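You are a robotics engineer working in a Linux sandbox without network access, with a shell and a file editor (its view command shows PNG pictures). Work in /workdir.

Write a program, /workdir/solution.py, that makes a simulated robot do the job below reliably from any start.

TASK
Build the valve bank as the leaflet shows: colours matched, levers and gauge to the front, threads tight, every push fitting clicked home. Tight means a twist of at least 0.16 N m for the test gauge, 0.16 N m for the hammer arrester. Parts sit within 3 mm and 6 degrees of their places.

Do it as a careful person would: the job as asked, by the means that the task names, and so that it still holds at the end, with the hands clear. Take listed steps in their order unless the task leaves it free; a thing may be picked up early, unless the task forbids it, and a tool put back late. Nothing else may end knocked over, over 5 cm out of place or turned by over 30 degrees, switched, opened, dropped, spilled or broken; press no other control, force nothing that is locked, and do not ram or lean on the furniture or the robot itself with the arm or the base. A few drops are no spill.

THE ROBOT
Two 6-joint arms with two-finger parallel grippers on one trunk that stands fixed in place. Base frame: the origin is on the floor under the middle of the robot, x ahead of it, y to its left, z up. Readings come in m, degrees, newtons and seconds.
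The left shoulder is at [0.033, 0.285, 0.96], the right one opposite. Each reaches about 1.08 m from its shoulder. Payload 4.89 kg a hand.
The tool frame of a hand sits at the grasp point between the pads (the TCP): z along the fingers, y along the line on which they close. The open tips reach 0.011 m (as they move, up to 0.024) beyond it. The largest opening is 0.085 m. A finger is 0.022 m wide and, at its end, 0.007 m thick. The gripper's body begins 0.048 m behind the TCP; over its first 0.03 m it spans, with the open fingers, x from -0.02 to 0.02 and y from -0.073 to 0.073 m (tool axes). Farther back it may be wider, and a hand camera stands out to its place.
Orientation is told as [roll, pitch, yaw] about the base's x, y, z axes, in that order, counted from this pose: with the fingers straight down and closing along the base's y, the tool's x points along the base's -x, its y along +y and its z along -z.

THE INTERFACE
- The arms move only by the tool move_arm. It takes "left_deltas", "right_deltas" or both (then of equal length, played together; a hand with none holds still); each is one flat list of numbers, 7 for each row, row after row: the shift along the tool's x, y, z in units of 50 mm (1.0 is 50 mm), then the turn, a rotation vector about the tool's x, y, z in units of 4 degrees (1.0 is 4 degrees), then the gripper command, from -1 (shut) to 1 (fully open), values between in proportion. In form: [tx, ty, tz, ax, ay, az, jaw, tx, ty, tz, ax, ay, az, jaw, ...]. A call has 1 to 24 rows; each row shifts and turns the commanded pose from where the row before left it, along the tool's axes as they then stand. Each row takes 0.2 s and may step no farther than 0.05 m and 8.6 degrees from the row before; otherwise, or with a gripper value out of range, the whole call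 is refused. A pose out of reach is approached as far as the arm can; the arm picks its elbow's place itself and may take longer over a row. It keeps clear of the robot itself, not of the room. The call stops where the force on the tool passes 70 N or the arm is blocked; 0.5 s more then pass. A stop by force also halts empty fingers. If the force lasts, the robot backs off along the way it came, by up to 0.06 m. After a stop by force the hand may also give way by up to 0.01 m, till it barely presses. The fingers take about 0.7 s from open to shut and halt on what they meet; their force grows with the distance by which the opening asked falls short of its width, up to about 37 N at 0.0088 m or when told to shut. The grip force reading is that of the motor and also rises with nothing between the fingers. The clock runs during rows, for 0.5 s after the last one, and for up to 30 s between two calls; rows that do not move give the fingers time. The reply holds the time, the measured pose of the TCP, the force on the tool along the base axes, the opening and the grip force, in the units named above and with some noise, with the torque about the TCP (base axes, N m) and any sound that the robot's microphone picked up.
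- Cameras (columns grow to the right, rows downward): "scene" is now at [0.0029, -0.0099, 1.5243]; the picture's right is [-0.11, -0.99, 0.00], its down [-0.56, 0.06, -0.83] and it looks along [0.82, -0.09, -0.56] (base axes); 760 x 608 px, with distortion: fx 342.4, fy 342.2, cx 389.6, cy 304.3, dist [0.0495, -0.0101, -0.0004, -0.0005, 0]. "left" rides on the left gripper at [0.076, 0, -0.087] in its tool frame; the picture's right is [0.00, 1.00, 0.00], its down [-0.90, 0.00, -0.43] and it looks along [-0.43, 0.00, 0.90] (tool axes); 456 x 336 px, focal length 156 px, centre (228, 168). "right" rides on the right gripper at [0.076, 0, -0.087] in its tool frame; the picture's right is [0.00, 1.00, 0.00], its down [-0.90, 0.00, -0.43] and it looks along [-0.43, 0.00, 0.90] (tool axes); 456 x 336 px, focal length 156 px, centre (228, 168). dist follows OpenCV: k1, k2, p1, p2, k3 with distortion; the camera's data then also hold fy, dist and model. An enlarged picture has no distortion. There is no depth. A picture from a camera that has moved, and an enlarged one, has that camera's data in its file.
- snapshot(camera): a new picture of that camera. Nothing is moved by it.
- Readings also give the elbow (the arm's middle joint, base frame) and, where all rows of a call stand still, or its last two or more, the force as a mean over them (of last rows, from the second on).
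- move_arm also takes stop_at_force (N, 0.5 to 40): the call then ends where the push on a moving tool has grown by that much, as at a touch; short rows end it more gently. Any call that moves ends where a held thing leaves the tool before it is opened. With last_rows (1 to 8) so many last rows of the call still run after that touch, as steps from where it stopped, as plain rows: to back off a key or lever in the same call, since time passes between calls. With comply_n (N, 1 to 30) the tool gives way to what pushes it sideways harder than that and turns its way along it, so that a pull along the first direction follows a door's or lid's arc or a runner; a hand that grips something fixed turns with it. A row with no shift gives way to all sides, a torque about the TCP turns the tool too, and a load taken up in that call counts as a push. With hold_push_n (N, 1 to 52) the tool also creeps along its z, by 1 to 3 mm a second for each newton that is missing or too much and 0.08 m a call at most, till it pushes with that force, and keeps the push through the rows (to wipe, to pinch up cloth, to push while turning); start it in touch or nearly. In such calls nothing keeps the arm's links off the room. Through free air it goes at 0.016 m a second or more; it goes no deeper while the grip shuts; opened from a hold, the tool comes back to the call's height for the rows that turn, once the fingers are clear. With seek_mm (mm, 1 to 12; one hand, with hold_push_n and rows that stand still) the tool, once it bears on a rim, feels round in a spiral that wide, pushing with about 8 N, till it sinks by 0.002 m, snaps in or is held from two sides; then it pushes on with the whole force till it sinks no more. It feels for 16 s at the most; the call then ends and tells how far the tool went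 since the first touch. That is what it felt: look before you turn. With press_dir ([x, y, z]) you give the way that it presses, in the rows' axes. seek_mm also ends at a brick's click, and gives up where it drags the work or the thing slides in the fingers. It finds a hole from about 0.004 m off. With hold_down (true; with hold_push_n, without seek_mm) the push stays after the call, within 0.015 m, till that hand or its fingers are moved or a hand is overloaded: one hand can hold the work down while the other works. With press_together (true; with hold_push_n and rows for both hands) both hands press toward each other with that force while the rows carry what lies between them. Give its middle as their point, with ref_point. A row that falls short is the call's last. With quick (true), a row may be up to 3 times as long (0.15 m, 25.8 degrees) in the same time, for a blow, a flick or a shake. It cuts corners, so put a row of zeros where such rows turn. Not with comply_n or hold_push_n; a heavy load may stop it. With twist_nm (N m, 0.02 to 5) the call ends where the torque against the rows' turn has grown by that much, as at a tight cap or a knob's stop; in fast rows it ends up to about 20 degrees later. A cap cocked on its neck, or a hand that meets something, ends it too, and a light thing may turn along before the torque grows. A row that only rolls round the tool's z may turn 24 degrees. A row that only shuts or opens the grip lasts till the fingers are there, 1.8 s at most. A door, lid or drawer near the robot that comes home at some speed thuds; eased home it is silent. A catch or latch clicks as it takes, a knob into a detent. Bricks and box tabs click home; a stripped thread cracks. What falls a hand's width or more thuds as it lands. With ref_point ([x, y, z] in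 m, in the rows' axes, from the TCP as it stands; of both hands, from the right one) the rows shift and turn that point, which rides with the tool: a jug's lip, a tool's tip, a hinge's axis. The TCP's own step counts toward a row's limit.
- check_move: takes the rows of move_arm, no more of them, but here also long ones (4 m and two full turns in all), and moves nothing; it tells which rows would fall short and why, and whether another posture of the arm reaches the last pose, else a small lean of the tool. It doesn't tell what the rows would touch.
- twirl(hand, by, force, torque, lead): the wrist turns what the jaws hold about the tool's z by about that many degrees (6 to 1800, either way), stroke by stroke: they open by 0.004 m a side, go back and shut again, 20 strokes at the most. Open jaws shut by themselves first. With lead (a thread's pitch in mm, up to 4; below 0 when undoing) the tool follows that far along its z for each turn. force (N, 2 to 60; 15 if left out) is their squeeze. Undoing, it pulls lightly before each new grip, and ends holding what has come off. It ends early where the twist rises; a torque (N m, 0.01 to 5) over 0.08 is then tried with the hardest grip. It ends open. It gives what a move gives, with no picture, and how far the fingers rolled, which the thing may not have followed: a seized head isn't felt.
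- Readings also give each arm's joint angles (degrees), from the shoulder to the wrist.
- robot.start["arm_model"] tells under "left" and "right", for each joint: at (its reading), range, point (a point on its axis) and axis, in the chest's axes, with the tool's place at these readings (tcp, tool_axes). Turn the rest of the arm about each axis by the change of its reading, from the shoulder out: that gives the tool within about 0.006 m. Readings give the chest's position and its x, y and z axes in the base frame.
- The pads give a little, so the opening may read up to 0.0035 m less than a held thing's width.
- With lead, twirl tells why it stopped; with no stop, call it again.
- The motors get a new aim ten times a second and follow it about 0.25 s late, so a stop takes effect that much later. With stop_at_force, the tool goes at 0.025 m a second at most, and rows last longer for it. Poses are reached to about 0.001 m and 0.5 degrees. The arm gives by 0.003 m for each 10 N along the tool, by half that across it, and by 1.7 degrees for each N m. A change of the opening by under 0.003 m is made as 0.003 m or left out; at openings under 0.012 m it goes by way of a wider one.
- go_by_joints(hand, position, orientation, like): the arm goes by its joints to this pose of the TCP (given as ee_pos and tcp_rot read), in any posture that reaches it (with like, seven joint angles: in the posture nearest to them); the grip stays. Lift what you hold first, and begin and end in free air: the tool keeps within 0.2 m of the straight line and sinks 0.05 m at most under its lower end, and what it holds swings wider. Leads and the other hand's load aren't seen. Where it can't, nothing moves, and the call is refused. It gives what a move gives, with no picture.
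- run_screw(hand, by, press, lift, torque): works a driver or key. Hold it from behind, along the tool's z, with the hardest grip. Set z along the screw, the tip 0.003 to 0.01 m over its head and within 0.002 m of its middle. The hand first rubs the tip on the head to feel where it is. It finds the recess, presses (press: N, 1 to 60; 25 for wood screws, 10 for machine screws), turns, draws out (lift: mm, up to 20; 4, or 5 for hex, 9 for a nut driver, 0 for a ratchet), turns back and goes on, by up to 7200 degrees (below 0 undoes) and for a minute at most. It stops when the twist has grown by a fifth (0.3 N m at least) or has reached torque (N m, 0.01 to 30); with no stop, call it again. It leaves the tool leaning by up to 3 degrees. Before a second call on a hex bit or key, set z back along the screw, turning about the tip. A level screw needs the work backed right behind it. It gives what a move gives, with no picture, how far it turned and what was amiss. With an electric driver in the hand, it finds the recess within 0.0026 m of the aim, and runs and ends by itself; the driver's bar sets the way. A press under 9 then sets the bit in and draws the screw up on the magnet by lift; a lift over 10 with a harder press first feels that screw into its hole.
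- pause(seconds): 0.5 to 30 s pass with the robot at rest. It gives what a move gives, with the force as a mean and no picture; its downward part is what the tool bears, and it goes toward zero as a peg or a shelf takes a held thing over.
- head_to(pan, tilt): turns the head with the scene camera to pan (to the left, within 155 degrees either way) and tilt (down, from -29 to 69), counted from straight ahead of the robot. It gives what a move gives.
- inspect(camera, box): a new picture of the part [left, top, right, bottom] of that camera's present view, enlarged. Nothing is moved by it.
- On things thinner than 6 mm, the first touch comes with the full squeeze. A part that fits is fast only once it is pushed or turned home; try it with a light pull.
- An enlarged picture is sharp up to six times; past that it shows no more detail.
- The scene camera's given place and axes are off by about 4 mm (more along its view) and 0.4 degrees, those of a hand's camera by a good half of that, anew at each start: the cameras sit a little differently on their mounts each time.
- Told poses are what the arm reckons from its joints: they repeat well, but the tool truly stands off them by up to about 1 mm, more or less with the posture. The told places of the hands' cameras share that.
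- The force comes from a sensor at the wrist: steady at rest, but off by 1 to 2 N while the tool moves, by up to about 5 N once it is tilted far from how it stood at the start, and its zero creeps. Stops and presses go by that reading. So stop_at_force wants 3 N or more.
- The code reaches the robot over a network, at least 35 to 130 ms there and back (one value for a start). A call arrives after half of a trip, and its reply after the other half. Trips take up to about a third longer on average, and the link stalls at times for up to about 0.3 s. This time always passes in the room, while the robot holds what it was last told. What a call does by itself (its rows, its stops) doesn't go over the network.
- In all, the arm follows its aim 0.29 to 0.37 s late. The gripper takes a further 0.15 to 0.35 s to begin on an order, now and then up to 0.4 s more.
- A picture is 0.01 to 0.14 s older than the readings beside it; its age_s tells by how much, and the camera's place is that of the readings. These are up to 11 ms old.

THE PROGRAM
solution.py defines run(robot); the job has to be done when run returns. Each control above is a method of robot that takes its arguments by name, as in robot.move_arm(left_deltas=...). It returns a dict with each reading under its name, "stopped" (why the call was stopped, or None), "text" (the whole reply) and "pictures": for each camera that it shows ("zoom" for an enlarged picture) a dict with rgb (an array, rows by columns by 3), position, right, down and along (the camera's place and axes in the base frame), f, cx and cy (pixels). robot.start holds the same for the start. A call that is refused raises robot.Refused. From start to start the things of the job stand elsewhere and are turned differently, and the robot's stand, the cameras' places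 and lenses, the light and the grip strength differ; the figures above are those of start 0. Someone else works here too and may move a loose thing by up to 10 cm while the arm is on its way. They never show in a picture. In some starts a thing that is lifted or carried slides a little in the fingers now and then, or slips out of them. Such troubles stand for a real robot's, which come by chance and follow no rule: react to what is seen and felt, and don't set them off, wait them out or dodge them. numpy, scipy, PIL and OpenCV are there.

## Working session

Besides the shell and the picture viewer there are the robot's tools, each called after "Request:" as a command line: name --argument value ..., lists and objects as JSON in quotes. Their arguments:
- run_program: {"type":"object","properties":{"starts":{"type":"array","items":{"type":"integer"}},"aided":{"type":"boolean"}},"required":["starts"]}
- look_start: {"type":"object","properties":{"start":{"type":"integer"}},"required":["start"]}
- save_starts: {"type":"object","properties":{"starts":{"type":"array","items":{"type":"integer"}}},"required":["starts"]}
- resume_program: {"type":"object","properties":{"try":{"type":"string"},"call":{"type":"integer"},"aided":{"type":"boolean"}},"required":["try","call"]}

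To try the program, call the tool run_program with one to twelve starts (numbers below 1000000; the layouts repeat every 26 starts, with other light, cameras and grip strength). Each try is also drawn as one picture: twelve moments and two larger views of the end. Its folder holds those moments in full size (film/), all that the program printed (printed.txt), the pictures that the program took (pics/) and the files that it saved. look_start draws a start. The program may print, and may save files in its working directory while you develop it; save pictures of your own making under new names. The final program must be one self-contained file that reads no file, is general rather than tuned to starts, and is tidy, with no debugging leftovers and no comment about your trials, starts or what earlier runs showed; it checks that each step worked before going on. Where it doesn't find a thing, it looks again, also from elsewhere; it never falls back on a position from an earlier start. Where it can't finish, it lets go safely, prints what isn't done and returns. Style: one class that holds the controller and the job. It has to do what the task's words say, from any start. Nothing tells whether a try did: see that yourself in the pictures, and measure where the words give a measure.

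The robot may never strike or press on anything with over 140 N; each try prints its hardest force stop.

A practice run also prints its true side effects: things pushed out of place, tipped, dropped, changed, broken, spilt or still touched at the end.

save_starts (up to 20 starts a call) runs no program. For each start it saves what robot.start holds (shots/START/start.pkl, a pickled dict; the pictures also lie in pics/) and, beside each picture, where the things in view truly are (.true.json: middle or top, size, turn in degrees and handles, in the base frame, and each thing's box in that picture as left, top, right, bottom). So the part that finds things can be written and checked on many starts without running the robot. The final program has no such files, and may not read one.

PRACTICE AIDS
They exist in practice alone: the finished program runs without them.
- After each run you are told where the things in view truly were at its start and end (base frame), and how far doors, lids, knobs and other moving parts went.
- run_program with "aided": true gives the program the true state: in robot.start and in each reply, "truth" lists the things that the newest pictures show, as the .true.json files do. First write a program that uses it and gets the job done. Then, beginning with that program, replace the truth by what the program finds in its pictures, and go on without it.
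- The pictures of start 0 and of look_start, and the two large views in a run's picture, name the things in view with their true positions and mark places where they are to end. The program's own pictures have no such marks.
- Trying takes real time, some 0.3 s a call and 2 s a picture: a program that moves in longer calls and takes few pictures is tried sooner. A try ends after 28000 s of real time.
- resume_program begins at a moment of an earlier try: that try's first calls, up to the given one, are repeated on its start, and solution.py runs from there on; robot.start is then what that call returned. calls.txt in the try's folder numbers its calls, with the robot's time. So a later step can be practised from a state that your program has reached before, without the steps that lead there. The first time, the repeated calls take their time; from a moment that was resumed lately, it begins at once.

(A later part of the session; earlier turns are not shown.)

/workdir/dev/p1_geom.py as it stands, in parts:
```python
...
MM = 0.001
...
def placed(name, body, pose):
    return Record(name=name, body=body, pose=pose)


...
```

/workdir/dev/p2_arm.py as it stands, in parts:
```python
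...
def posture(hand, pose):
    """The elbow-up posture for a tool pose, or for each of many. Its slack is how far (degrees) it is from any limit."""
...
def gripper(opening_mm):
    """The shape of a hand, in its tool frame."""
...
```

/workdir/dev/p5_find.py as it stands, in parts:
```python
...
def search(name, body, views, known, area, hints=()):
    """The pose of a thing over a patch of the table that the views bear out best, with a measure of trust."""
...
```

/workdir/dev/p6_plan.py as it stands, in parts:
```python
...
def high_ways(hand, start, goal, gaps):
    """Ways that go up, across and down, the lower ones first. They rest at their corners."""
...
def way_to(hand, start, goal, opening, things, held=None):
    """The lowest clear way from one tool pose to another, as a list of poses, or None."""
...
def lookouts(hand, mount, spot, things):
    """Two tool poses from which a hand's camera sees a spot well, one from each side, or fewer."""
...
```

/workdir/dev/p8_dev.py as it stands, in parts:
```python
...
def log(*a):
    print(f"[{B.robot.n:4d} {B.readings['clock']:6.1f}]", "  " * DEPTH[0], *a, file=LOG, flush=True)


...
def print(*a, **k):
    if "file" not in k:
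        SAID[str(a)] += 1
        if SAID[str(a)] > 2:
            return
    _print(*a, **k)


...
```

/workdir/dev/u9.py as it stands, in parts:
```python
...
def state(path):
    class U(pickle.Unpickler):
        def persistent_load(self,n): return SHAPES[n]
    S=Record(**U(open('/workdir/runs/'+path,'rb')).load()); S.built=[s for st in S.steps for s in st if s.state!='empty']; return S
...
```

```bash
cd /workdir/dev && cat p2_arm.py p8_dev.py; cat ed.py u9.py; cat x3.txt; nproc; free -g
```

```text
# ---------------------------------------------------------------- the arms

HANDS = ("left", "right")
SIDE = {"left": 1, "right": -1}
DOWN = np.diag([-1.0, 1.0, -1.0])
UPPER_ARM, FOREARM, SIDESTEP, WRIST_LINK, HAND_LENGTH = 0.425, 0.392, 0.134, 0.100, 0.242
FULL_OPENING = 0.085


def other(hand):
    return "right" if hand == "left" else "left"


def shoulder(hand):
    return np.array([0.06, 0.42 * SIDE[hand], 0.96])


def posture(hand, pose):
    """The elbow-up posture for a tool pose, or for each of many. Its slack is how far (degrees) it is from any limit."""
    side, x, z = SIDE[hand], pose[..., :3, 0], pose[..., :3, 2]
    knuckle = pose[..., :3, 3] - HAND_LENGTH * z
    dx, dy, _ = (knuckle - shoulder(hand)).T
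    pan = (np.arctan2(dy, dx) + side * np.arcsin(np.minimum(1, SIDESTEP / np.hypot(dx, dy))))[..., None]
    ahead, across = np.cos(pan) * X + np.sin(pan) * Y, np.cos(pan) * Y - np.sin(pan) * X
    link = unit(dot(z, ahead)[..., None] * Z - z[..., 2:] * ahead)
    wrist = knuckle - WRIST_LINK * link + side * SIDESTEP * across
    out, up = dot(wrist - shoulder(hand), ahead), wrist[..., 2] - shoulder(hand)[2]
    bend = np.arccos(np.clip((out ** 2 + up ** 2 - UPPER_ARM ** 2 - FOREARM ** 2) / (2 * UPPER_ARM * FOREARM), -1, 1))
    lean = np.arctan2(out, up) - np.arctan2(FOREARM * np.sin(bend), UPPER_ARM + FOREARM * np.cos(bend))
    elbow = shoulder(hand) + UPPER_ARM * (np.sin(lean)[..., None] * ahead + np.cos(lean)[..., None] * Z)
    roll = np.degrees(np.arctan2(-side * dot(link, pose[..., :3, 1]), -dot(link, x)))
    fold, bend = np.degrees(lean + bend + np.arctan2(link[..., 2], dot(link, ahead))), np.degrees(bend)
    slack = np.min([bend - 7, 150 - bend, 172 - abs(roll), fold + 20, 205 - fold,
                    70 - abs(np.degrees(np.arcsin(np.clip(dot(z, across), -1, 1))))], axis=0)
    return Record(slack=slack, roll=roll, link=link, elbow=elbow, wrist=wrist, knuckle=knuckle,
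                  hub=knuckle - WRIST_LINK * link)


def rolled(hand, origin, z, roll):
    """The tool pose with this place and direction at which the last joint reads roll."""
    pose = aimed(origin, z, np.cross(z, [0.3, 0.9, 0.1]))
    return aimed(origin, z, -posture(hand, pose).link) @ turn(Z, -SIDE[hand] * roll)


def route(hand, start, goal, pace=0.04, swing=7.5):
    """Tool poses in a straight line to a goal, rolling the way that the last joint allows."""
    rolls = posture(hand, start).roll, posture(hand, goal).roll
    count = max(1, np.linalg.norm(goal[:3, 3] - start[:3, 3]) / pace)
    while True:
        shares = np.linspace(0, 1, int(np.ceil(count)) + 1)
        poses = [rolled(hand, start[:3, 3] * (1 - s) + goal[:3, 3] * s, start[:3, 2] * (1 - s) + goal[:3, 2] * s,
                        rolls[0] * (1 - s) + rolls[1] * s) for s in shares]
        widest = max(np.linalg.norm(rotation_between(a, b)) for a, b in zip(poses, poses[1:]))
        if widest <= swing:
            return poses[1:]
        count = max(count + 1, count * widest / swing)


def line(start, goal, pace=0.04, swing=7.5):
    """Tool poses in a straight line to a goal that is turned only a little."""
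    way, spin = np.linalg.norm(goal[:3, 3] - start[:3, 3]), np.linalg.norm(rotation_between(start, goal))
    count = int(np.ceil(max(1, way / pace, spin / swing)))
    return [blend(start, goal, share) for share in np.linspace(0, 1, count + 1)[1:]]


def tip_reach(opening):
    """How far the fingertips reach beyond the TCP at an opening."""
    return np.sqrt(0.0575 ** 2 - (opening / 2 - 0.0057) ** 2) - 0.033


@functools.lru_cache(maxsize=None)
def gripper(opening_mm):
    """The shape of a hand, in its tool frame."""
    half, tip = opening_mm / 2, tip_reach(opening_mm * MM) / MM

    def link(start, end, width, at):
        span = np.subtract(end, start)
        at = at @ aimed((0, start[0] * MM, start[1] * MM), (0, *span), X)
        return block("black", (-width, width), (-6, 6), (-5, np.hypot(*span) + 5), at)

    solids = [block("black", (-20, 20), (-24, 24), (-70, -49)), block("black", (-22, 22), (-42, 42), (-96, -64)),
              solid("black", -200, -94, 39, sides=12), block("black", (-52, -26), (-17, 17), (-124, -84)),
              block("camera", (62, 100), (-17, 17), (-118, -80)), block("camera", (30, 64), (-6, 6), (-126, -104))]
    for at in (np.eye(4), turn(Z, 180)):
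        joint, knuckle = (half + 7.5, tip - 44.5), (half + 25.5, tip - 51)
        crank = (55 + opening_mm / 12, -63.5 - opening_mm * 0.28)
        solids += [block("pad", (-11, 11), (half, half + 7), (tip - 37.5, tip), at),
                   block("black", (-8, 8), (half + 7, half + 12.5), (tip - 42, tip - 5), at),
                   link((13.2, -77.5), joint, 19, at), link(joint, knuckle, 14, at), link(crank, knuckle, 14, at)]
    return shape(*solids)


def arm_spheres(hand, pose):
    """Middles and radii of spheres that cover the forearm and the wrist."""
    arm = posture(hand, pose)
    chain = [arm.elbow, arm.wrist, arm.hub, arm.knuckle, pose[:3, 3] - 0.16 * pose[:3, 2]]
    middles = [a + (b - a) * s for a, b, n in zip(chain, chain[1:], (6, 2, 2, 2)) for s in np.arange(n) / n]
    return np.array(middles + chain[-1:]), np.array([0.06] * 10 + [0.05, 0.045, 0.04])


def grasp_at(height, azimuth, tilt, depth=0.012):
    """A tool pose in a part's frame. The pads close across the part's axis at this height, the
    hand coming from above (tilt 0) or from the side (tilt 90) and pointing along the azimuth."""
    return shift(z=height) @ turn(Z, azimuth) @ turn(Y, -tilt) @ frame(axes=DOWN) @ shift(z=-depth)


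# ================================================================ DEV ONLY
import os, pickle, time, traceback
np.set_printoptions(precision=2, suppress=True, linewidth=200)
RESUME = None
ONLY = None
LOG = open("log.txt", "w")
B = None


def log(*a):
    print(f"[{B.robot.n:4d} {B.readings['clock']:6.1f}]", "  " * DEPTH[0], *a, file=LOG, flush=True)


DEPTH = [0]
SAID = Counter()
_print = print


def print(*a, **k):
    if "file" not in k:
        SAID[str(a)] += 1
        if SAID[str(a)] > 2:
            return
    _print(*a, **k)


class Tap:
    def __init__(self, robot, n=0):
        self.r, self.n, self.start, self.Refused = robot, n, robot.start, robot.Refused

    def __getattr__(self, name):
        def f(**k):
            self.n += 1
            out = getattr(self.r, name)(**k)
            if out.get("stopped") or out.get("heard"):
                log("!!", str(out.get("stopped"))[:110], "| heard", out.get("heard"))
            return out
        return f


def brief(x):
    if isinstance(x, np.ndarray) and x.shape == (4, 4):
        return f"@{np.round(x[:3, 3] * 1000, 1).tolist()} z{np.round(x[:3, 2], 2).tolist()}"
    if isinstance(x, np.ndarray):
        return str(np.round(x, 3).tolist())
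    if isinstance(x, Record):
        if hasattr(x, "name"):
            return x.name + (f"@{np.round(middle_of(x) * 1000).astype(int).tolist()}t{angle(x.pose[:3, 2], Z):.0f}" if hasattr(x, "pose") else "") + (f" tr{x.trust:.2f}" if hasattr(x, "trust") else "")
        if hasattr(x, "hand"):
            return f"<{x.hand} w{x.grasp.width * 1000:.0f} c{x.cost:.1f}" + (f" lean{angle(x.tool[:3, 2], -Z):.0f} roll{posture(x.hand, x.tool).roll:.0f} op{getattr(x, 'opening', 0) * 1000:.0f}" if hasattr(x, "tool") else "") + ">"
        return "R"
    if isinstance(x, list):
        return "[" + ", ".join(map(brief, x)) + "]"
    return str(x)[:40]


def err(a, b):
    return f"d{(b[:3, 3] - a[:3, 3]) * 1000} r{a[:3, :3] @ rotation_between(a, b)}"


def traced(name):
    f = getattr(ValveBank, name)

    def g(self, *a, **k):
        log(name, *map(brief, a))
        DEPTH[0] += 1
        try:
            return f(self, *a, **k)
        except Trouble as t:
            if not hasattr(t, "told"):
                t.told = log("TROUBLE", t)
            raise
        finally:
            DEPTH[0] -= 1
    setattr(ValveBank, name, g)


for _n in ("examine find_missing pick hand_over put_aside move_aside clear_spot fetch mount press turn_home check screw_in push_in").split():
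    traced(_n)


def hook(name):
    def deco(g):
        if hasattr(ValveBank, name):
            f = getattr(ValveBank, name)
            setattr(ValveBank, name, lambda *a, **k: g(f, *a, **k))
        else:
            f = globals()[name]
            globals()[name] = lambda *a, **k: g(f, *a, **k)
    return deco


@hook("make_view")
def _(f, picture, camera):
    v = f(picture, camera)
    v.rgb, v.n = picture["rgb"], B.robot.n
    return v


def slim(v):
    return Record(**{k: x for k, x in vars(v).items() if k not in ("tone", "paints", "colour", "camera", "rgb", "blind")},
                  png=cv2.imencode(".png", v.rgb)[1], blindpng=cv2.imencode(".png", v.blind)[1], mount=v.camera.mount, grey=v.camera.grey)


def dump(tag, views, things, **more):
    os.makedirs("dbg", exist_ok=True)
    ims = []
    for v in views:
        im = v.rgb.copy()
        im[v.blind > 0] = im[v.blind > 0] * 0.8 + [0, 0, 40]
        for t in things:
            pts = outline(t.body, carry(inverse(t.pose), eye_of(v)[:3, 3]), 2 * MM)[0]
            for u in project(v, carry(t.pose, pts)):
                if np.abs(u).max() < 5000:
                    cv2.circle(im, tuple(np.round(u * 16).astype(int)), 10, (0, 255, 255), -1, cv2.LINE_AA, 4)
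        ims.append(im if len(views) == 1 else cv2.resize(im, (456, 336), interpolation=cv2.INTER_AREA))
    cv2.imwrite(f"dbg/{B.robot.n:04d}_{tag}.jpg", np.hstack(ims)[:, :, ::-1])
    pickle.dump(dict(views=[slim(v) for v in views], things=[(t.name, t.pose) for t in things], known=[(t.name, t.pose) for t in B.standing()], **more),
                open(f"dbg/{B.robot.n:04d}_{tag}.pkl", "wb"))


@hook("find_parts")
def _(f, names, views, known, area, hints=(), **k):
    t = time.process_time()
    out = f(names, views, known, area, hints, **k)
    log(f"found ({time.process_time() - t:.0f}s of {len(names)})", brief(out))
    dump("find", views, out, names=names, area=area, hints=[(h.name, h.pose) for h in hints])
    return out


@hook("plan_chain")
def _(f, starts, seat, *a):
    t = time.process_time()
    out = f(starts, seat, *a)
    log(f"plan ({time.process_time() - t:.0f}s)", brief(links_of(out)))
    return out


LASTFIT = []


@hook("fit")
def _(f, body, pose, views, *a, **k):
    out = f(body, pose, views, *a, **k)
    LASTFIT.append((body, pose, views, out))
    del LASTFIT[:-100]
    return out


def tell_fit(tag, name, ref=None, count=1):
    body, pose, views, out = max(LASTFIT[-count:], key=lambda x: x[3][1])
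    log(tag, f"{out[1]:.2f}", err(pose if ref is None else ref, out[0]))
    dump(tag, views, [placed(name, body, out[0])], start=pose)


@hook("look_at_held")
def _(f, self, hand, views, offset=np.eye(4)):
    name, grasp, tool = self.held[hand].name, self.held[hand].grasp.pose, offset @ self.pose(hand)
    LASTFIT.clear()
    try:
        return f(self, hand, views, offset)
    finally:
        if self.held[hand]:
            after = placed(name, BODIES[name], tool @ inverse(self.held[hand].grasp.pose))
            log("held", f"{LASTFIT[0][3][1]:.2f} {max(x[3][1] for x in LASTFIT[:60]):.2f} {LASTREFIT[0][1]:.2f}", "tool axes:", err(inverse(grasp), inverse(self.held[hand].grasp.pose)), "w", self.width(hand))
        else:
            after = placed(name, BODIES[name], tool @ inverse(grasp))
        dump("held", views, [after], tool=tool, grasp=grasp, width=self.width(hand))


@hook("register")
def _(f, view, things, blockers):
    out = f(view, things, blockers)
    log("register", out[:3, 3] * 1000)
    return out


@hook("take")
def _(f, self, hand, part, grasp, goal):
    if not any(self.held.values()):
        tell_fit("pre", part.name)
    f(self, hand, part, grasp, goal)
    log("took", err(goal, self.pose(hand)), "w", self.width(hand), "g", self.readings[f"{hand}_finger_force"], "F", self.force(hand))


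@hook("set_fingers")
def _(f, self, hand, opening):
    f(self, hand, opening)
    if opening == 0 and not HOME[0]:
        log("shut", self.width(hand))


@hook("settle")
def _(f, self, hand, goal, reach=0.02):
    n = self.robot.n
    f(self, hand, goal, reach)
    if not HOME[0]:
        log("settled", self.robot.n - n, err(goal, self.pose(hand)))


HOME = [None]


@hook("push_in")
def _(f, self, hand, home, rest, limit):
    HOME[0] = hand, home, rest
    log("push", err(home, self.pose(hand)), "F", self.force(hand) - rest)
    try:
        f(self, hand, home, rest, limit)
    finally:
        HOME[0] = None


@hook("screw_in")
def _(f, self, hand, seat, home):
    HOME[0] = hand, home, 0
    log("screw", err(home, self.pose(hand)))
    try:
        f(self, hand, seat, home)
    finally:
        HOME[0] = None


@hook("play")
def _(f, self, paths, **k):
    out = f(self, paths, **k)
    if HOME[0]:
        hand, home, rest = HOME[0]
        log(" ", err(home, self.pose(hand)), "F", self.force(hand) - rest, "M", self.readings[f"{hand}_moment"], "w", self.width(hand))
    return out


@hook("seated_pose")
def _(f, seat, views, blockers):
    out = f(seat, views, blockers)
    log("check", len(views), f"{LASTREFIT[0][1]:.2f}", "NONE" if out is None else err(seat.pose, out))
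    dump("check", views, [placed(seat.name, seat.body, LASTREFIT[0][0])], start=seat.pose)
    return out


LASTREFIT = [None]


@hook("refit")
def _(f, name, pose, views, *a):
    out = LASTREFIT[0] = f(name, pose, views, *a)
    if differ(pose, out[0], 0.004, 5):
        log("REFIT", err(pose, out[0]))
    return out


KEEP = "attempt aim rests vain_searches opening held cameras site steps fixtures loose last_seen shifted".split()


@hook("advance")
def _(f, self, seat):
    os.makedirs("st", exist_ok=True)
    state = {k: getattr(self, k) for k in KEEP if hasattr(self, k)}
    state["cameras"] = {n: Record(**{**vars(c), "wide": {**c.wide, "rgb": np.zeros(c.wide["rgb"].shape[:2] + (0,))}}) for n, c in self.cameras.items()}
    state["readings"] = {k: v for k, v in self.readings.items() if k != "pictures"}

    class P(pickle.Pickler):
        def persistent_id(self, o):
            return NAMES.get(id(o))
    P(open(f"st/{self.robot.n:04d}.pkl", "wb")).dump(state)
    if ONLY and kind_of(seat.name) == ONLY:
        raise KeyboardInterrupt
    return f(self, seat)


SHAPES = {**BODIES, "manifold": MANIFOLD, "rack": RACK, "holder": HOLDER, "leaflet": LEAFLET, "wall": WALL}
NAMES = {id(b): n for n, b in SHAPES.items()}


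def load_state(path):
    class U(pickle.Unpickler):
        def persistent_load(self, n):
            return SHAPES[n]
    return U(open(path, "rb")).load()


def run(robot):
    global B
    t0 = time.time()
    try:
        if RESUME:
            B = ValveBank.__new__(ValveBank)
            B.__dict__.update(load_state(RESUME))
            B.robot, B.snapped = Tap(robot, int(RESUME[-8:-4])), False
            B.readings = {**B.readings, **robot.start}
            if "EXPERIMENT" in globals():
                return EXPERIMENT(B)
            for step in B.steps:
                B.complete(step)
            B.withdraw()
        else:
            B = ValveBank(Tap(robot))
            B.build()
    except (Trouble, Defeat) as t:
        print("GAVE UP", t)
    except KeyboardInterrupt:
        pass
    except Exception:
        print(traceback.format_exc()[-1500:])
    print(f"calls {B.robot.n} clock {B.readings['clock']} real {time.time() - t0:.0f}")
def sub(path, old, new, count=1):
    s=open(path).read()
    assert s.count(old)>=1, (path, old)
    assert count!=1 or s.count(old)==1, (path, old, s.count(old))
    open(path,'w').write(s.replace(old,new))
def span(path, start, end, new):
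    s=open(path).read(); assert s.count(start)==1,(start,s.count(start)); a=s.index(start); b=s.index(end,a)
    open(path,'w').write(s[:a]+new+s[b:])
from lib import *
import glob
def state(path):
    class U(pickle.Unpickler):
        def persistent_load(self,n): return SHAPES[n]
    S=Record(**U(open('/workdir/runs/'+path,'rb')).load()); S.built=[s for st in S.steps for s in st if s.state!='empty']; return S
def explain(part,things,n=14):
    rows=[]
    for s in sorted(picks_of(part),key=lambda s:s.cost):
        t=tightness(s,things); g=np.min([room(s.hand,frame(s.back*w)@s.tool,s.grasp.width+0.007,things) for w in (0,0.02,0.045)],0)
        rows.append((-g.min(),s.hand,round(s.cost,2),round(angle(s.tool[:3,2],-Z)),round(posture(s.hand,s.tool).roll),t,[(n,round(float(x*1000),1)) for n,x in zip(['table']+[t.name for t in things],g) if x<0.004]))
    for r in sorted(rows,key=lambda r:r[0])[:n]: print(*r[1:])
if __name__=='__main__':
    S=state('027_start116/st/0509.pkl'); part=[p for p in S.loose if p.name=='red tube'][0]
    explain(part,S.fixtures+S.built+[p for p in S.loose if p is not part])
def EXPERIMENT(B):
    seat = B.steps[3][0]; hand = "left"
    def look():
        views = []
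        for lookout in lookouts(hand, B.cameras[hand].place, middle_of(seat), B.standing()):
            B.travel(hand, lookout)
            views += B.look_at_bank(hand, middle_of(seat), seat)[0][:2 - len(views)//2]
        seated_pose(B.steps[2][0], views, B.standing(B.steps[2][0]))
        return seated_pose(seat, views, B.standing(seat))
    def grab(pose):
        g = grasp_at(0.058, 0, 0, 0.016); tool = pose @ g
        B.travel(hand, tool @ shift(z=-STANDOFF), 0.034)
        off = inverse(B.look_at_bank(hand, middle_of(seat), seat)[1])
        B.take(hand, seat, Record(pose=g, width=0.016), off @ tool)
        return off @ seat.pose @ g
    def tell(home):
        log("  at", err(home, B.pose(hand)), "F", B.force(hand), "M", B.readings[f"{hand}_moment"])
    pivot = carry(seat.pose, 0.005 * Z)
    home = grab(look()); tell(home)
    B.glide(hand, home); tell(home)
    B.let_go(hand, 0.034, STANDOFF * Z)
    home = grab(look()); tell(home)
    for a in (0, 1, 2, 3, 4, 5, 6, 4, 2):
        B.glide(hand, moved(home, [0, 0, 0, np.radians(a), 0, 0], pivot)); tell(home)
    B.let_go(hand, 0.034, STANDOFF * Z)
    look()
2
               total        used        free      shared  buff/cache   available
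Mem:               3           0           3           0           0           3
Swap:              0           0           0
```

```bash
cd /workdir/dev && grep -n "" ../runs/030_start128/log.txt | awk -F: '{ $1=""; print }' | grep -E "^ \[ ?(4[6-9][0-9]|5[01][0-9]) " | cut -c1-200 | head -70; cat lib.py; cat t22.py
```

```text
 [ 461  789.2]    register [-0.01 -0.22  0.01]
 [ 461  789.2]    register [-0.37  0.02  0.03]
 [ 461  789.2]    held 0.91 0.91 0.90 tool axes  d[0.23 0.34 0.21] r[ 0.05 -0.05 -0.01] w 0.0248
 [ 464  793.6]    settled 3 d[0.25 0.07 0.12] r[ 0.28  0.05 -0.34]
 [ 465  793.6]    !! stopped in row 16 (right hand)  the force on the tool changed by as much as was asked; the commanded pose now  | heard None
 [ 465  797.7]    push d[0.25 0.37 0.32] r[0.28 0.05 0.16] F [-0.2  0.5  1. ]
 [ 465  797.7]    push_in right @[818.7, 78.0, 878.1] z[0.1, 0.1, -0.99] [-0.5, -0.3, 0.8] 8
 [ 466  798.5]        d[0.15 0.37 0.22] r[ 0.21 -0.02  0.15] F [-0.6  0.3  3.8] M [-0.06, -0.04, 0.0] w 0.0248
 [ 467  799.3]        d[0.15 0.37 0.22] r[ 0.21 -0.02  0.15] F [-1.2  0.   8.7] M [-0.09, 0.0, 0.01] w 0.0248
 [ 468  800.2]        d[0.25 0.47 0.22] r[ 0.07 -0.02  0.13] F [-1.  -1.7  3.9] M [-0.08, -0.06, 0.0] w 0.0248
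 [ 470  803.5]  check cover@[821, 80, 857]t0
 [ 472  803.5]    register [ 0.02 -0.69 -0.09]
 [ 472  803.5]    register [-0.37  0.03 -0.04]
 [ 472  803.5]    check 2 0.84 d[0.02 0.33 0.45] r[-0.66  0.36 -0.  ]
 [ 472  803.5]  fetch cover@[821, 20, 857]t0
 [ 472  803.5]    find_missing cover
 [ 472  803.5]    examine [0.956, -0.019, 0.747]
 [ 476  812.2]      found (0s of 1) [cover@[955, -18, 747]t0 tr1.46]
 [ 476  812.2]    plan (0s) [<right w25 c4.1>]
 [ 476  812.2]    pick <right w25 c1.5 lean16 roll161 op43> cover@[955, -18, 747]t0 tr1.46
 [ 478  817.5]      pre 0.88 d[-0.38 -0.06 -0.01] r[-0.1  -0.04  0.03]
 [ 479  818.6]      settled 1 d[0.1  0.37 0.13] r[-0.27 -0.07  0.11]
 [ 481  822.7]      shut 0.0248
 [ 481  822.7]      took d[-0.43  0.08  0.16] r[-0.   -0.13  0.17] w 0.0248 g 38.9 F [-0.47  0.11  1.39]
 [ 482  824.3]  plan (0s) [<right w25 c1.5>]
 [ 482  824.3]  mount <right w25 c0.5 lean16 roll107 op43> cover@[821, 20, 857]t0
 [ 485  829.2]    register [-0.28 -0.34  0.24]
 [ 485  829.2]    register [-0.36 -0.03 -0.01]
 [ 485  829.2]    held 0.69 0.69 0.68 tool axes  d[-0.14  0.4   0.84] r[-0.11  1.19 -0.03] w 0.0248
 [ 486  831.6]    settled 1 d[-0.11 -0.39 -0.24] r[ 0.09  0.16 -0.1 ]
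 [ 487  831.6]    !! stopped in row 16 (right hand)  the force on the tool changed by as much as was asked; the commanded pose now  | heard None
 [ 487  835.6]    push d[ 0.19 -0.49 -0.24] r[ 0.09  0.16 -0.1 ] F [-0.4 -0.2  1. ]
 [ 487  835.6]    push_in right @[820.5, 17.4, 879.3] z[-0.0, 0.26, -0.97] [-0.4, 0.6, 0.9] 8
 [ 488  836.5]        d[ 0.19 -0.49 -0.34] r[ 0.19  0.06 -0.13] F [-0.8 -0.3  3.8] M [-0.06, -0.07, -0.01] w 0.0248
 [ 489  837.3]        d[ 0.19 -0.59 -0.34] r[ 0.39  0.06 -0.03] F [-1.8 -1.   9.1] M [0.0, -0.06, 0.0] w 0.0248
 [ 490  838.1]        d[ 0.19 -0.49 -0.34] r[ 0.09  0.06 -0.13] F [-0.4  0.1  3. ] M [-0.07, -0.09, 0.0] w 0.0248
 [ 492  841.0]  check cover@[821, 20, 857]t0
 [ 494  841.0]    register [-0.31 -0.61  0.36]
 [ 494  841.0]    register [-0.3  -0.07 -0.19]
 [ 494  841.0]    check 2 0.86 d[0.02 0.12 0.44] r[-0.15  0.34 -0.  ]
 [ 494  841.0]  fetch cover@[821, -40, 857]t0
 [ 494  841.0]    find_missing cover
 [ 494  841.0]    examine [0.89, -0.069, 0.747]
 [ 494  841.0]      TROUBLE the right hand has no clear way
 [ 494  841.0]  fetch cover@[821, -100, 857]t0
 [ 494  841.0]    find_missing cover
 [ 494  841.0]    examine [0.89, -0.069, 0.747]
 [ 494  841.0]      TROUBLE the right hand has no clear way
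 [ 494  841.0]  fetch cover@[821, -40, 857]t0
 [ 494  841.0]    find_missing cover
 [ 494  841.0]    examine [0.89, -0.069, 0.747]
 [ 494  841.0]      TROUBLE the right hand has no clear way
 [ 494  841.0]  fetch cover@[821, -100, 857]t0
 [ 494  841.0]    find_missing cover
 [ 494  841.0]    examine [0.89, -0.069, 0.747]
 [ 494  841.0]      TROUBLE the right hand has no clear way
 [ 494  841.0]  fetch cover@[821, -40, 857]t0
 [ 494  841.0]    find_missing cover
 [ 494  841.0]    examine [0.89, -0.069, 0.747]
 [ 494  841.0]      TROUBLE the right hand has no clear way
 [ 494  841.0]  fetch cover@[821, -100, 857]t0
 [ 494  841.0]    find_missing cover
 [ 494  841.0]    examine [0.89, -0.069, 0.747]
 [ 494  841.0]      TROUBLE the right hand has no clear way
 [ 494  841.0]  fetch cover@[821, -40, 857]t0
 [ 494  841.0]    find_missing cover
 [ 494  841.0]    examine [0.89, -0.069, 0.747]
 [ 494  841.0]      TROUBLE the right hand has no clear way
 [ 494  841.0]  fetch cover@[821, -100, 857]t0
 [ 494  841.0]    find_missing cover
import sys,pickle,time,os; sys.path.insert(0,'/workdir/dev')
os.environ['OMP_NUM_THREADS']='1'; os.environ['OPENBLAS_NUM_THREADS']='1'
from mont import mont
for _f in ('p1_geom','p2_arm','p3_see','p4_parts','p5_find','p6_plan'):
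    if os.path.exists(f'/workdir/dev/{_f}.py'): exec(compile(open(f'/workdir/dev/{_f}.py').read(),_f,'exec'))
np.set_printoptions(precision=4,suppress=True,linewidth=170)
def cams(): return {n:Record(mount=np.eye(4),grey=None,play=[4,4,6,.4,.4,.4] if n=='scene' else [2.5,2.5,3,.25,.25,.25]) for n in ('scene','left','right')}
def load(s):
    d=pickle.load(open(f'/workdir/data/sv/{s}.pkl','rb')); C=cams()
    def mk(p,cam):
        v=make_view(p,C[cam]); v.rgb=p['rgb']; v.name=p.get('name'); v.at=p.get('at'); v.cam=cam
        for h,T in p.get('pose',{}).items(): shade(v.blind,v,gripper(85).solids,T,3)
        return v
    D=Record(cams=C,truth=d['truth'],scene=mk(joined(d['tiles']),'scene'),cal=[mk(p,p['cam']) for p in d['cal']],looks=[mk(p,p['cam']) for p in d['looks']])
    P=d['cal'][2]['pose']['left'][:3,3]; D.rough=shift(P[0]+0.01,P[1]-0.15,0.74)
    return D
def draw(v,things,k=1,crop=None,col=(0,255,255)):
    im=cv2.resize(v.rgb,None,fx=k,fy=k,interpolation=cv2.INTER_CUBIC)
    for body,pose in things:
        pts=outline(body,carry(inverse(pose),eye_of(v)[:3,3]),2*MM)[0]
        for u in project(v,carry(pose,pts)):
            if np.abs(u).max()<5000: cv2.circle(im,tuple(np.round(((u+0.5)*k-0.5)*16).astype(int)),12,col,-1,cv2.LINE_AA,4)
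    if crop is not None:
        u=project(v,crop[0])*k; w=int(crop[1]*k*v.f/np.linalg.norm(crop[0]-eye_of(v)[:3,3])); im=cv2.getRectSubPix(im,(2*w,int(1.48*w)),tuple(map(float,u)))
    return im
def dims_terms(make,P,keys,pose,view,reach,blockers=()):
    """edge terms plus jacobian wrt shape parameters"""
    body=make.cache[0]; t=edge_terms(body,pose,view,reach,blockers)
    if t is None: return None,None
    loc=carry(inverse(pose),t.points); ab=body.b-body.a
    pts,e=outline(body,carry(inverse(pose),eye_of(view)[:3,3]),max(1.5*MM,body.half.max()/50))
    from scipy.spatial import cKDTree
    e=e[cKDTree(pts).query(loc)[1]]; al=((loc-body.a[e])*ab[e]).sum(1)/(ab[e]**2).sum(1)
    J=np.column_stack([(((b.a[e]+(b.b-b.a)[e]*al[:,None]-loc)@pose[:3,:3].T)*t.slope).sum(1)/0.01 for b in make.cache[1:]])
    return t,J
def prep(make,P,keys): make.cache=[make(P)]+[make({**P,k:P[k]+0.01}) for k in keys]
def loadc(s):
    D=load(s); D.pose,m=pickle.load(open('/workdir/data/man.pkl','rb'))[1][s]
    for k in m: D.cams[k].mount=m[k]
    return D
def ortho(v,T,xs,ys,k=2.5):
    g=np.stack(np.meshgrid(np.arange(xs[1],xs[0],-1/k),np.arange(ys[1],ys[0],-1/k),[0],indexing='ij'),-1)[:,:,0]*MM
    im=cv2.remap(v.rgb,project(v,carry(T,g)).astype(np.float32),None,cv2.INTER_CUBIC)
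    for x in range(xs[0]//20*20+20,xs[1],20):
        r=int((xs[1]-x)*k); im[r,::4]=(0,255,255); cv2.putText(im,str(x),(0,r),0,0.4,(255,255,0))
    for y in range(ys[0]//20*20+20,ys[1],20):
        c=int((ys[1]-y)*k); im[::4,c]=(0,255,255); cv2.putText(im,str(y),(c,10),0,0.35,(255,255,0))
    return im
def regrey(v,pose):
    g=np.stack(np.meshgrid([-0.16,-0.13,-0.1,-0.08,0.09,0.11],np.arange(-0.45,0.2,0.01),[0]),-1).reshape(-1,3)
    uv=project(v,carry(pose,g)).round().astype(int); uv=uv[((uv>0)&(uv<v.size)).all(1)]; return v.tone[uv[:,1],uv[:,0]]
FIX={'manifold':MANIFOLD,'rack':RACK,'holder':HOLDER,'leaflet':LEAFLET}
def loadf(s):
    D=loadc(s)
    for c in D.cams: D.cams[c].grey=np.median(np.vstack([regrey(w,D.pose) for w in [D.scene]+D.cal if w.cam==c]),0)
    D.fix=[Record(name=n,body=FIX[n],pose=p) for n,p in pickle.load(open(f'/workdir/data/fix{s}.pkl','rb'))]
    D.area=carry(D.pose,[(x,y,0) for x in (-0.197,0.42) for y in (-0.592,0.592)])
    return D
def terr(D,t):
    k=t.name.split(); c=carry(t.pose,t.body.middle)
    cs=[q for q in D.truth if 'crude' not in q and q['name'].split()[-1]==k[-1] and (len(k)==1 or q['name'].startswith(k[0]))]
    if not cs: return None,None
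    q=min(cs,key=lambda q:np.linalg.norm(q['centre']-c)); return (c-q['centre'])*1000,q
SHAPES={**BODIES,**FIX,'wall':WALL}
def undump(path):
    import glob
    path=glob.glob(f'/workdir/runs/{path}*.pkl')[0] if not path.endswith('.pkl') else path
    d=pickle.load(open(path,'rb'))
    for v in d['views']:
        v.rgb=cv2.imdecode(v.png,1); v.blind=cv2.imdecode(v.blindpng,0); v.camera=Record(mount=v.mount,grey=v.grey); v.paints={}
        v.tone=np.log(cv2.GaussianBlur(v.rgb.astype(np.float32),(0,0),0.8)+10)
    for k in ('things','known','hints'):
        if k in d: d[k]=[placed(n,SHAPES[n],p) for n,p in d[k]]
    return Record(**d)
# whole-job plan with carrying paths: heights, times, fall-backs
from t20 import *
import collections
def one(s):
    D,fix,parts=world(s); built=[]; txt=[]; T0=time.time(); meets=[]; fall=0; tt=0
    S=sum(leaflet_steps(D.pose),[]); tl={t.name:angle(t.pose[:3,2],Z)>20 for t in parts}; S[2:6]=sorted(S[2:6],key=lambda q:tl.get(q.name,0))
    for seat in S:
        c=[t for t in parts if t.name==seat.name]
        if c:
            part=c[0]; parts=[t for t in parts if t is not part]; things=fix+parts+built
            L=links_of(plan_chain(picks_of(part),seat,D.pose[:3,3],things))
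            if not L: txt.append(f'{seat.name}: FAIL')
            else:
                at=shift(z=STANDOFF)@L[0].pick.tool
                for i,l in enumerate(L):
                    held=Record(body=part.body,grasp=l.grasp)
                    goal=L[i+1].meeting.place.tool if i+1<len(L) else shift(z=seat.travel+HOVER)@l.stance.tool
                    t0=time.time(); p=way_to(l.hand,at,goal,l.grasp.width,things,held); tt=max(tt,time.time()-t0)
                    gaps=functools.partial(room,l.hand,opening=l.grasp.width,things=things,held=held,enough=0.02)
                    low=low_way(l.hand,at,goal,gaps)
                    if p is None or len(p)!=len(low) or not np.allclose(p,low): txt.append(f'{seat.name} leg{i} '+('NONE' if p is None else 'high'))
                    if i+1<len(L):
                        at=L[i+1].meeting.place.taker; m=carry(goal@inverse(l.grasp.pose),part.body.middle)-D.pose[:3,3]
                        meets.append('%s%d,%d'%(kind_of(seat.name)[0],m[0]*1000,m[2]*1000))
        built.append(seat)
    print(s,'%.0fs way %.1fs'%(time.time()-T0,tt),' '.join(meets),'|',' | '.join(txt),flush=True)
if __name__=='__main__':
    S=[int(a) for a in sys.argv[1:]] or range(26)
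    with Pool(2) as p: p.map(one,S,1)
```

```bash
cd /workdir/dev && cat > /tmp/a.py <<'E'
from u9 import *
S=state('030_start128/st/0494.pkl')
hand='right'; things=S.fixtures+S.built+S.loose
spot=np.array([0.89,-0.069,0.747])
start=S.aim[hand]; print(start, posture(hand,start).slack, posture(hand,start).roll)
L=lookouts(hand,S.cameras[hand].place,spot,things)
part=[placed('left',gripper(85),S.aim['left'])]
for g in L:
    print(g[:3,3],g[:3,2],posture(hand,g).slack,posture(hand,g).roll)
    gaps=functools.partial(room,hand,opening=0.085,things=things+part,held=None,enough=0.02)
    print('start',gaps(start)*1000); print('goal',gaps(g)*1000)
    print(way_to(hand,start,g,0.085,things+part) is None)
    needed=np.minimum(gaps(start),gaps(g))-1.5*MM
    for i,path in enumerate(high_ways(hand,start,g,gaps)):
        sl=posture(hand,np.array(path)).slack.min()
        bad=[(j,[ (['table']+[t.name for t in things+part])[k] for k in np.flatnonzero(gaps(p)<needed)]) for j,p in enumerate(path) if (gaps(p)<needed).any()]
        if i%7==0: print(i,len(path),round(sl,1),bad[:3])
E
PYTHONPATH=. python3 /tmp/a.py
```

```text
Traceback (most recent call last):
  File "/tmp/a.py", line 1, in <module>
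    from u9 import *
  File "/workdir/dev/u9.py", line 1, in <module>
    from lib import *
  File "/workdir/dev/lib.py", line 3, in <module>
    from mont import mont
  File "/workdir/dev/mont.py", line 1, in <module>
    import cv2, numpy as np
ModuleNotFoundError: No module named 'cv2'
```

```bash
cd /workdir/dev && printf '#!/bin/bash\ncd /workdir/dev; PYTHONPATH=/workdir/dev:$PYTHONPATH exec python3 "$@"\n' > py && chmod +x py && ./py /tmp/a.py
```

```text
[[ 0.0034  1.     -0.0026  0.8204]
 [ 0.9664 -0.0026  0.2571  0.0172]
 [ 0.2571 -0.0034 -0.9664  0.9643]
 [ 0.      0.      0.      1.    ]] 30.718159225931622 107.85974122028344
[ 0.89  -0.069  0.887] [ 0.  0. -1.] 9.06538917636049 -140.0
start [20. 20. 20. 20. 20. 20. 20. 20. 20. 20. 20. 20. 20. 20. 20. 20. 20. 20. 20. 20. 20. 20. 20. 20. 20.]
goal [20. 20. 20. 20. 20. 20. 20. 20. 20. 20. 20. 20. 20. 20. 20. 20. 20. 20. 20. 20. 20. 20. 20. 20. 20.]
True
0 35 9.1 [(7, ['green tube']), (8, ['green tube']), (9, ['green tube'])]
7 39 9.1 [(26, ['green tube']), (27, ['green tube']), (28, ['green tube'])]
14 38 9.1 [(13, ['yellow tube']), (19, ['green tube']), (20, ['green tube'])]
21 42 -7.0 []
28 38 -7.0 []
35 42 -7.0 []
42 43 -7.0 []
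49 43 9.1 []
56 46 9.1 [(42, ['yellow tube'])]
63 46 -7.0 []
70 49 -7.0 []
77 54 -7.0 []
84 53 -7.0 []
91 55 9.1 []
[ 0.89  -0.069  0.857] [ 0.  0. -1.] 14.058282388596542 25.0
start [20. 20. 20. 20. 20. 20. 20. 20. 20. 20. 20. 20. 20. 20. 20. 20. 20. 20. 20. 20. 20. 20. 20. 20. 20.]
goal [20. 20. 20. 20. 20. 20. 20. 20. 20. 20. 20. 20. 20. 20. 20. 20. 20. 20. 20. 20. 20. 20. 20. 20. 20.]
True
0 13 14.1 [(2, ['green tube']), (3, ['green tube']), (4, ['green tube'])]
7 17 14.1 [(9, ['yellow tube']), (10, ['green tube', 'yellow tube']), (11, ['yellow tube'])]
14 16 14.1 [(3, ['green tube']), (4, ['green tube']), (5, ['green tube', 'yellow tube'])]
21 20 -7.0 []
28 16 -7.0 []
35 20 -7.0 []
42 21 -7.0 []
49 20 14.1 [(15, ['yellow tube'])]
56 24 14.1 [(18, ['green tube']), (19, ['green tube']), (20, ['yellow tube'])]
63 24 -7.0 []
70 27 -7.0 []
77 31 -7.0 []
84 30 -7.0 []
91 32 14.1 [(27, ['yellow tube'])]
```

```bash
cd /workdir/runs && for d in 027_* 030_*; do grep -H -B3 "slipped out" $d/log.txt | grep -E "mount|hand_over|pick|slipped|put_aside" | cut -c1-170; done | sed 's/log.txt//' | head -70
```

```text
027_start106/-[ 490  861.9]  mount <right w25 c0.1 lean8 roll-10 op43> cover@[820, 0, 857]t0
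027_start106/:[ 492  866.8]    TROUBLE the cover slipped out of the fingers
027_start114/-[ 465  855.1]  mount <right w25 c0.1 lean8 roll-27 op43> cover@[819, -20, 857]t0
027_start114/:[ 467  859.5]    TROUBLE the cover slipped out of the fingers
027_start115/:[  29   74.7]      TROUBLE the gauge slipped out of the fingers
027_start115/-[ 645 1154.2]  mount <right w25 c0.2 lean16 roll-1 op43> stop@[820, -100, 903]t0
027_start115/:[ 647 1158.2]    TROUBLE the stop slipped out of the fingers
027_start116/:[ 329  556.4]      TROUBLE the blue valve slipped out of the fingers
027_start116/-[ 392  660.8]  mount <left w16 c0.0 lean0 roll-0 op34> red tube@[820, 80, 869]t0
027_start116/:[ 394  665.4]    TROUBLE the red tube slipped out of the fingers
027_start116/-[ 667 1142.2]  mount <left w25 c0.1 lean8 roll-27 op43> cover@[820, 20, 857]t0
027_start116/:[ 669 1145.9]    TROUBLE the cover slipped out of the fingers
027_start116/-[ 714 1233.1]  mount <right w25 c0.1 lean8 roll-17 op43> cover@[820, -100, 857]t0
027_start116/:[ 716 1237.9]    TROUBLE the cover slipped out of the fingers
027_start117/-[ 217  406.9]  mount <left w25 c0.3 lean16 roll40 op43> green valve@[816, 10, 822]t0
027_start117/:[ 219  411.3]    TROUBLE the green valve slipped out of the fingers
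027_start3/-[  28   69.2]  hand_over <left w20 c9.3>
027_start3/:[  30   73.1]    TROUBLE the gauge slipped out of the fingers
027_start3/-[ 216  457.3]  mount <left w25 c0.1 lean8 roll3 op43> red valve@[816, -19, 822]t0
027_start3/:[ 218  461.2]    TROUBLE the red valve slipped out of the fingers
027_start6/-[ 139  291.1]  hand_over <right w27 c9.1>
027_start6/:[ 143  303.5]    TROUBLE the arrester slipped out of the fingers
030_start121/-[ 438  776.8]  mount <left w25 c0.1 lean8 roll-12 op43> cover@[820, 30, 857]t0
030_start121/:[ 440  782.4]    TROUBLE the cover slipped out of the fingers
030_start122/-[ 118  286.8]  hand_over <left w27 c9.9>
030_start122/:[ 120  291.2]    TROUBLE the arrester slipped out of the fingers
030_start123/:[ 111  246.5]      TROUBLE the arrester slipped out of the fingers
030_start123/-[ 430  798.5]  mount <left w16 c0.1 lean0 roll3 op34> blue tube@[820, 21, 869]t0
030_start123/:[ 432  803.3]    TROUBLE the blue tube slipped out of the fingers
030_start125/-[ 245  468.7]  mount <left w25 c0.1 lean8 roll5 op43> green valve@[815, -40, 822]t0
030_start125/:[ 247  473.1]    TROUBLE the green valve slipped out of the fingers
030_start125/:[ 258  497.2]      TROUBLE the yellow valve slipped out of the fingers
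030_start125/-[ 426  787.4]  mount <left w16 c0.1 lean0 roll4 op34> blue tube@[820, 20, 869]t0
030_start125/:[ 428  792.7]    TROUBLE the blue tube slipped out of the fingers
030_start125/-[ 503  914.2]  mount <left w16 c0.1 lean0 roll4 op34> blue tube@[820, 20, 869]t0
030_start125/:[ 505  919.4]    TROUBLE the blue tube slipped out of the fingers
030_start127/-[ 119  267.4]  hand_over <left w27 c10.3>
030_start127/:[ 121  271.8]    TROUBLE the arrester slipped out of the fingers
030_start127/-[ 640 1185.7]  mount <right w25 c0.1 lean0 roll3 op43> stop@[820, -30, 903]t0
030_start127/:[ 642 1191.3]    TROUBLE the stop slipped out of the fingers
```

```bash
cd /workdir/runs && ls 030_start127; cat 030_start127/printed.txt | head -20; grep -n -B12 -A25 "slipped out" 030_start127/log.txt | cut -c1-190 | tail -60
```

```text
calls.txt
dbg
film
film.png
log.txt
pics
printed.txt
solution.py
st
Trying again, as the arrester is no longer where it was.
Trying again, as the arrester slipped out of the fingers.
Trying again, as the cover landed on the rim of its seat.
Trying again, as the stop slipped out of the fingers.
Trying again, as the stop is no longer where it was.
Trying again, as the stop is no longer where it was.
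Giving up, as the stop could not be fitted.
Not done: stop.
calls 1035 clock 2025.3 real 2548
109-[ 132  288.1]        found (1s of 1) [arrester@[773, -374, 754]t91 tr1.23]
110-[ 132  288.1]    examine [0.773, -0.374, 0.754]
111-[ 136  295.1]      found (1s of 1) [arrester@[773, -375, 754]t91 tr1.18]
112-[ 136  295.1]    plan (5s) [<right w27 c1.2>, <left w27 c11.1>, <right w27 c20.7>]
113-[ 136  295.1]    pick <right w27 c0.2 lean7 roll71 op45> arrester@[773, -375, 754]t91 tr1.18
114-[ 138  306.1]      pre 0.71 d[-0.33  0.02 -1.66] r[ 0.62  0.11 -0.16]
115-[ 139  307.3]      settled 1 d[ 0.55 -0.2  -0.04] r[-0.06 -0.12  0.07]
116-[ 141  311.1]      shut 0.0259
117-[ 141  311.1]      took d[0.31 0.15 0.22] r[-0.15 -0.15  0.07] w 0.0259 g 39.1 F [-0.47  0.32  0.  ]
118-[ 142  312.8]  plan (0s) [<right w27 c0.0>, <left w27 c9.9>, <right w27 c19.4>]
119-[ 142  312.8]  hand_over <left w27 c9.9>
120-[ 148  326.7]    held 0.69 0.69 0.68 tool axes: d[-0.68  0.21 -1.81] r[ 0.   -1.    0.33] w 0.0259
121-[ 151  331.0]    settled 3 d[0.02 0.16 0.67] r[-0.11 -0.23 -0.11]
122-[ 153  334.4]    shut 0.0262
123-[ 153  334.4]    took d[0.71 0.02 0.07] r[ 0.02 -0.28 -0.1 ] w 0.0262 g 38.9 F [-0.35  0.69 -0.49]
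124-[ 155  337.0]  plan (0s) [<left w27 c0.0>, <right w27 c9.6>]
125-[ 155  337.0]  hand_over <right w27 c9.6>
126-[ 160  350.5]    held 0.77 0.77 0.77 tool axes: d[-1.07  0.86 -0.03] r[0.14 0.05 0.53] w 0.0262
127-[ 161  352.5]    settled 1 d[ 0.53 -0.22  0.55] r[ 0.03 -0.21  0.16]
128-[ 163  356.0]    shut 0.0259
129-[ 163  356.0]    took d[ 0.15 -0.58  0.28] r[ 0.03 -0.21  0.06] w 0.0259 g 38.9 F [-1.36  0.5  -0.46]
--
622-[ 628 1162.3]    examine [0.699, -0.151, 0.754]
623-[ 632 1171.9]      found (1s of 1) [stop@[698, -151, 754]t0 tr1.39]
624-[ 632 1171.9]    plan (0s) [<right w25 c0.4>]
625-[ 632 1171.9]    pick <right w25 c0.0 lean0 roll1 op43> stop@[698, -151, 754]t0 tr1.39
626-[ 634 1176.3]      pre 0.94 d[-0.55 -0.04 -0.18] r[ 0.04 -0.13  0.11]
627-[ 637 1179.7]      settled 3 d[ 0.26 -0.52  0.47] r[-0.03  0.03 -0.14]
628-[ 639 1184.0]      shut 0.0245
629-[ 639 1184.0]      took d[-0.08 -0.1   0.37] r[-0.03  0.03 -0.14] w 0.0245 g 38.8 F [ 0.28 -0.14  0.5 ]
630-[ 640 1185.7]  plan (0s) [<right w25 c0.3>]
631-[ 640 1185.7]  mount <right w25 c0.1 lean0 roll3 op43> stop@[820, -30, 903]t0
632-[ 641 1185.7]    !! stopped in row 13 (right hand): the held thing left the tool; the commanded pose is now the measured one | heard thud
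633-[ 642 1189.3]    !! None | heard thud, thud, thud, thud
634:[ 642 1191.3]    TROUBLE the stop slipped out of the fingers
635-[ 642 1191.3]  fetch stop@[820, -90, 903]t0
636-[ 642 1191.3]    find_missing stop
637-[ 649 1196.5]      found (0s of 1) [stop@[994, -58, 754]t0 tr1.15]
638-[ 649 1196.5]      examine [0.994, -0.058, 0.754]
639-[ 653 1209.5]        found (1s of 1) []
640-[ 653 1209.5]      examine [1.04, -0.06, 0.76] 0.115
641-[ 657 1218.2]        found (0s of 1) []
642-[ 657 1218.2]      examine [0.88, -0.06, 0.76] 0.115
643-[ 661 1227.2]        found (1s of 1) []
644-[ 661 1227.2]      examine [1.04, 0.106, 0.76] 0.115
645-[ 666 1244.4]        found (0s of 1) []
646-[ 666 1244.4]      examine [1.04, -0.227, 0.76] 0.115
647-[ 671 1260.7]        found (1s of 1) [stop@[999, -196, 756]t124 tr0.89]
648-[ 671 1260.7]    examine [0.832, -0.587, 0.754]
649-[ 675 1269.8]      found (1s of 1) [stop@[832, -587, 754]t0 tr1.34]
650-[ 675 1269.8]    plan (0s) [<right w25 c0.4>]
651-[ 675 1269.8]    pick <right w25 c0.0 lean0 roll4 op43> stop@[832, -587, 754]t0 tr1.34
652-[ 677 1274.2]      pre 0.97 d[ 0.16 -0.02 -0.2 ] r[ 0.03 -0.2  -0.01]
653-[ 678 1275.4]      settled 1 d[-0.17 -0.56  0.57] r[ 0.03 -0.04  0.09]
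654-[ 680 1279.4]      shut 0.0245
655-[ 680 1279.4]      took d[-0.05 -0.44  0.77] r[ 0.03 -0.04  0.09] w 0.0245 g 38.4 F [-0.49  0.22 -0.2 ]
656-[ 681 1281.1]  plan (0s) [<right w25 c0.3>]
657-[ 681 1281.1]  mount <right w25 c0.0 lean0 roll-1 op43> stop@[820, -90, 903]t0
658-[ 685 1290.1]    register [ 0.16 -0.77  0.83]
659-[ 685 1290.1]    register [-0.26  0.11 -0.01]
```

```bash
cd /workdir/dev && cat > /tmp/a.py <<'E'
from u9 import *
import re,os
for d in sorted(glob.glob('/workdir/runs/030_*')+glob.glob('/workdir/runs/027_*')):
    L=open(d+'/log.txt').read().split('\n')
    for i,l in enumerate(L):
        m=re.match(r'\[\s*(\d+).*TROUBLE the (.*) slipped',l)
        if m:
            n=int(m[1]); name=m[2]
            sts=sorted(int(f[:4]) for f in os.listdir(d+'/st')); k=[s for s in sts if s>=n]
            try:
                S=state(os.path.basename(d)+'/st/%04d.pkl'%k[0]); p=S.last_seen[name]; rel=(p-S.site[:3,3])*1000
            except Exception as e: rel=None
            f=[x for x in L[i:i+60] if 'found' in x and name in x][:2]
            f=[re.search(name+r'@(\[.*?\])t(\d+) tr([\d.]+)',x) for x in f]
            print(os.path.basename(d),name,None if rel is None else np.round(p*1000),None if rel is None else np.round(rel),[(x[1],x[2],x[3]) for x in f if x], L[i-1].count('thud')+L[i-2].count('thud'))
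E
./py /tmp/a.py
```

```text
027_start106 cover [ 800.  -22. 1005.] [ -20. -112.  265.] [('[647, -102, 747]', '0', '1.63'), ('[646, -102, 746]', '0', '1.48')] 1
027_start114 cover [ 899. -257.  879.] [  79. -147.  139.] [('[920, -240, 747]', '0', '1.32'), ('[919, -241, 747]', '0', '1.39')] 1
027_start115 gauge [ 876. -107.  796.] [ 56. -97.  56.] [('[875, -100, 750]', '90', '1.07'), ('[873, -99, 752]', '89', '1.37')] 0
027_start115 stop [ 953. -273.  892.] [ 133. -263.  153.] [('[988, -473, 753]', '0', '1.37'), ('[989, -473, 753]', '0', '1.15')] 1
027_start116 blue valve [702. 291. 811.] [-118.  301.   71.] [('[689, 285, 766]', '90', '1.37'), ('[688, 284, 765]', '90', '1.38')] 0
027_start116 red tube [818. 112. 984.] [ -2. 122. 244.] [] 0
027_start116 cover [ 729. -114.  860.] [ -91. -103.  120.] [('[750, -131, 747]', '0', '1.56'), ('[750, -131, 747]', '0', '1.44')] 0
027_start116 cover [ 795.  -80. 1002.] [-25. -69. 262.] [('[753, -94, 751]', '65', '0.82'), ('[750, -131, 747]', '0', '1.37')] 2
027_start117 green valve [891. 156. 870.] [ 71. 116. 130.] [] 1
027_start3 gauge [ 755. -420.  853.] [ -66. -311.  112.] [('[757, -481, 762]', '90', '0.83'), ('[757, -479, 771]', '73', '1.23')] 0
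027_start3 red valve [903. 128. 889.] [ 83. 238. 149.] [] 0
027_start6 arrester [701.  -9. 886.] [-120.   52.  146.] [] 2
030_start121 cover [776.   9. 937.] [-44.  69. 197.] [('[643, -137, 747]', '0', '1.62'), ('[642, -138, 747]', '0', '1.45')] 1
030_start122 arrester [ 676. -410.  795.] [-144. -400.   55.] [('[744, -473, 753]', '90', '0.78'), ('[745, -474, 754]', '90', '1.30')] 0
030_start123 arrester [ 798. -290.  798.] [ -22. -280.   58.] [('[806, -294, 753]', '90', '1.33'), ('[806, -292, 754]', '91', '1.31')] 0
030_start123 blue tube [883. 257. 825.] [ 62. 266.  84.] [] 0
030_start125 green valve [883. 208. 838.] [ 63. 218.  98.] [('[898, 153, 752]', '90', '1.03'), ('[898, 154, 752]', '90', '1.17')] 0
030_start125 yellow valve [770. 325. 827.] [-50. 335.  87.] [('[771, 324, 782]', '0', '1.49'), ('[771, 325, 783]', '0', '1.07')] 0
030_start125 blue tube [879. 228. 824.] [ 59. 238.  84.] [] 0
030_start125 blue tube [859. 154. 917.] [ 39. 165. 177.] [('[842, 172, 781]', '0', '1.20'), ('[867, 178, 777]', '0', '1.24')] 1
030_start127 arrester [ 762. -335.  799.] [ -58. -275.   58.] [('[773, -375, 753]', '90', '1.52'), ('[773, -374, 754]', '91', '1.23')] 0
030_start127 stop [771. -77. 943.] [-49. -17. 203.] [('[994, -58, 754]', '0', '1.15'), ('[999, -196, 756]', '124', '0.89')] 5
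```

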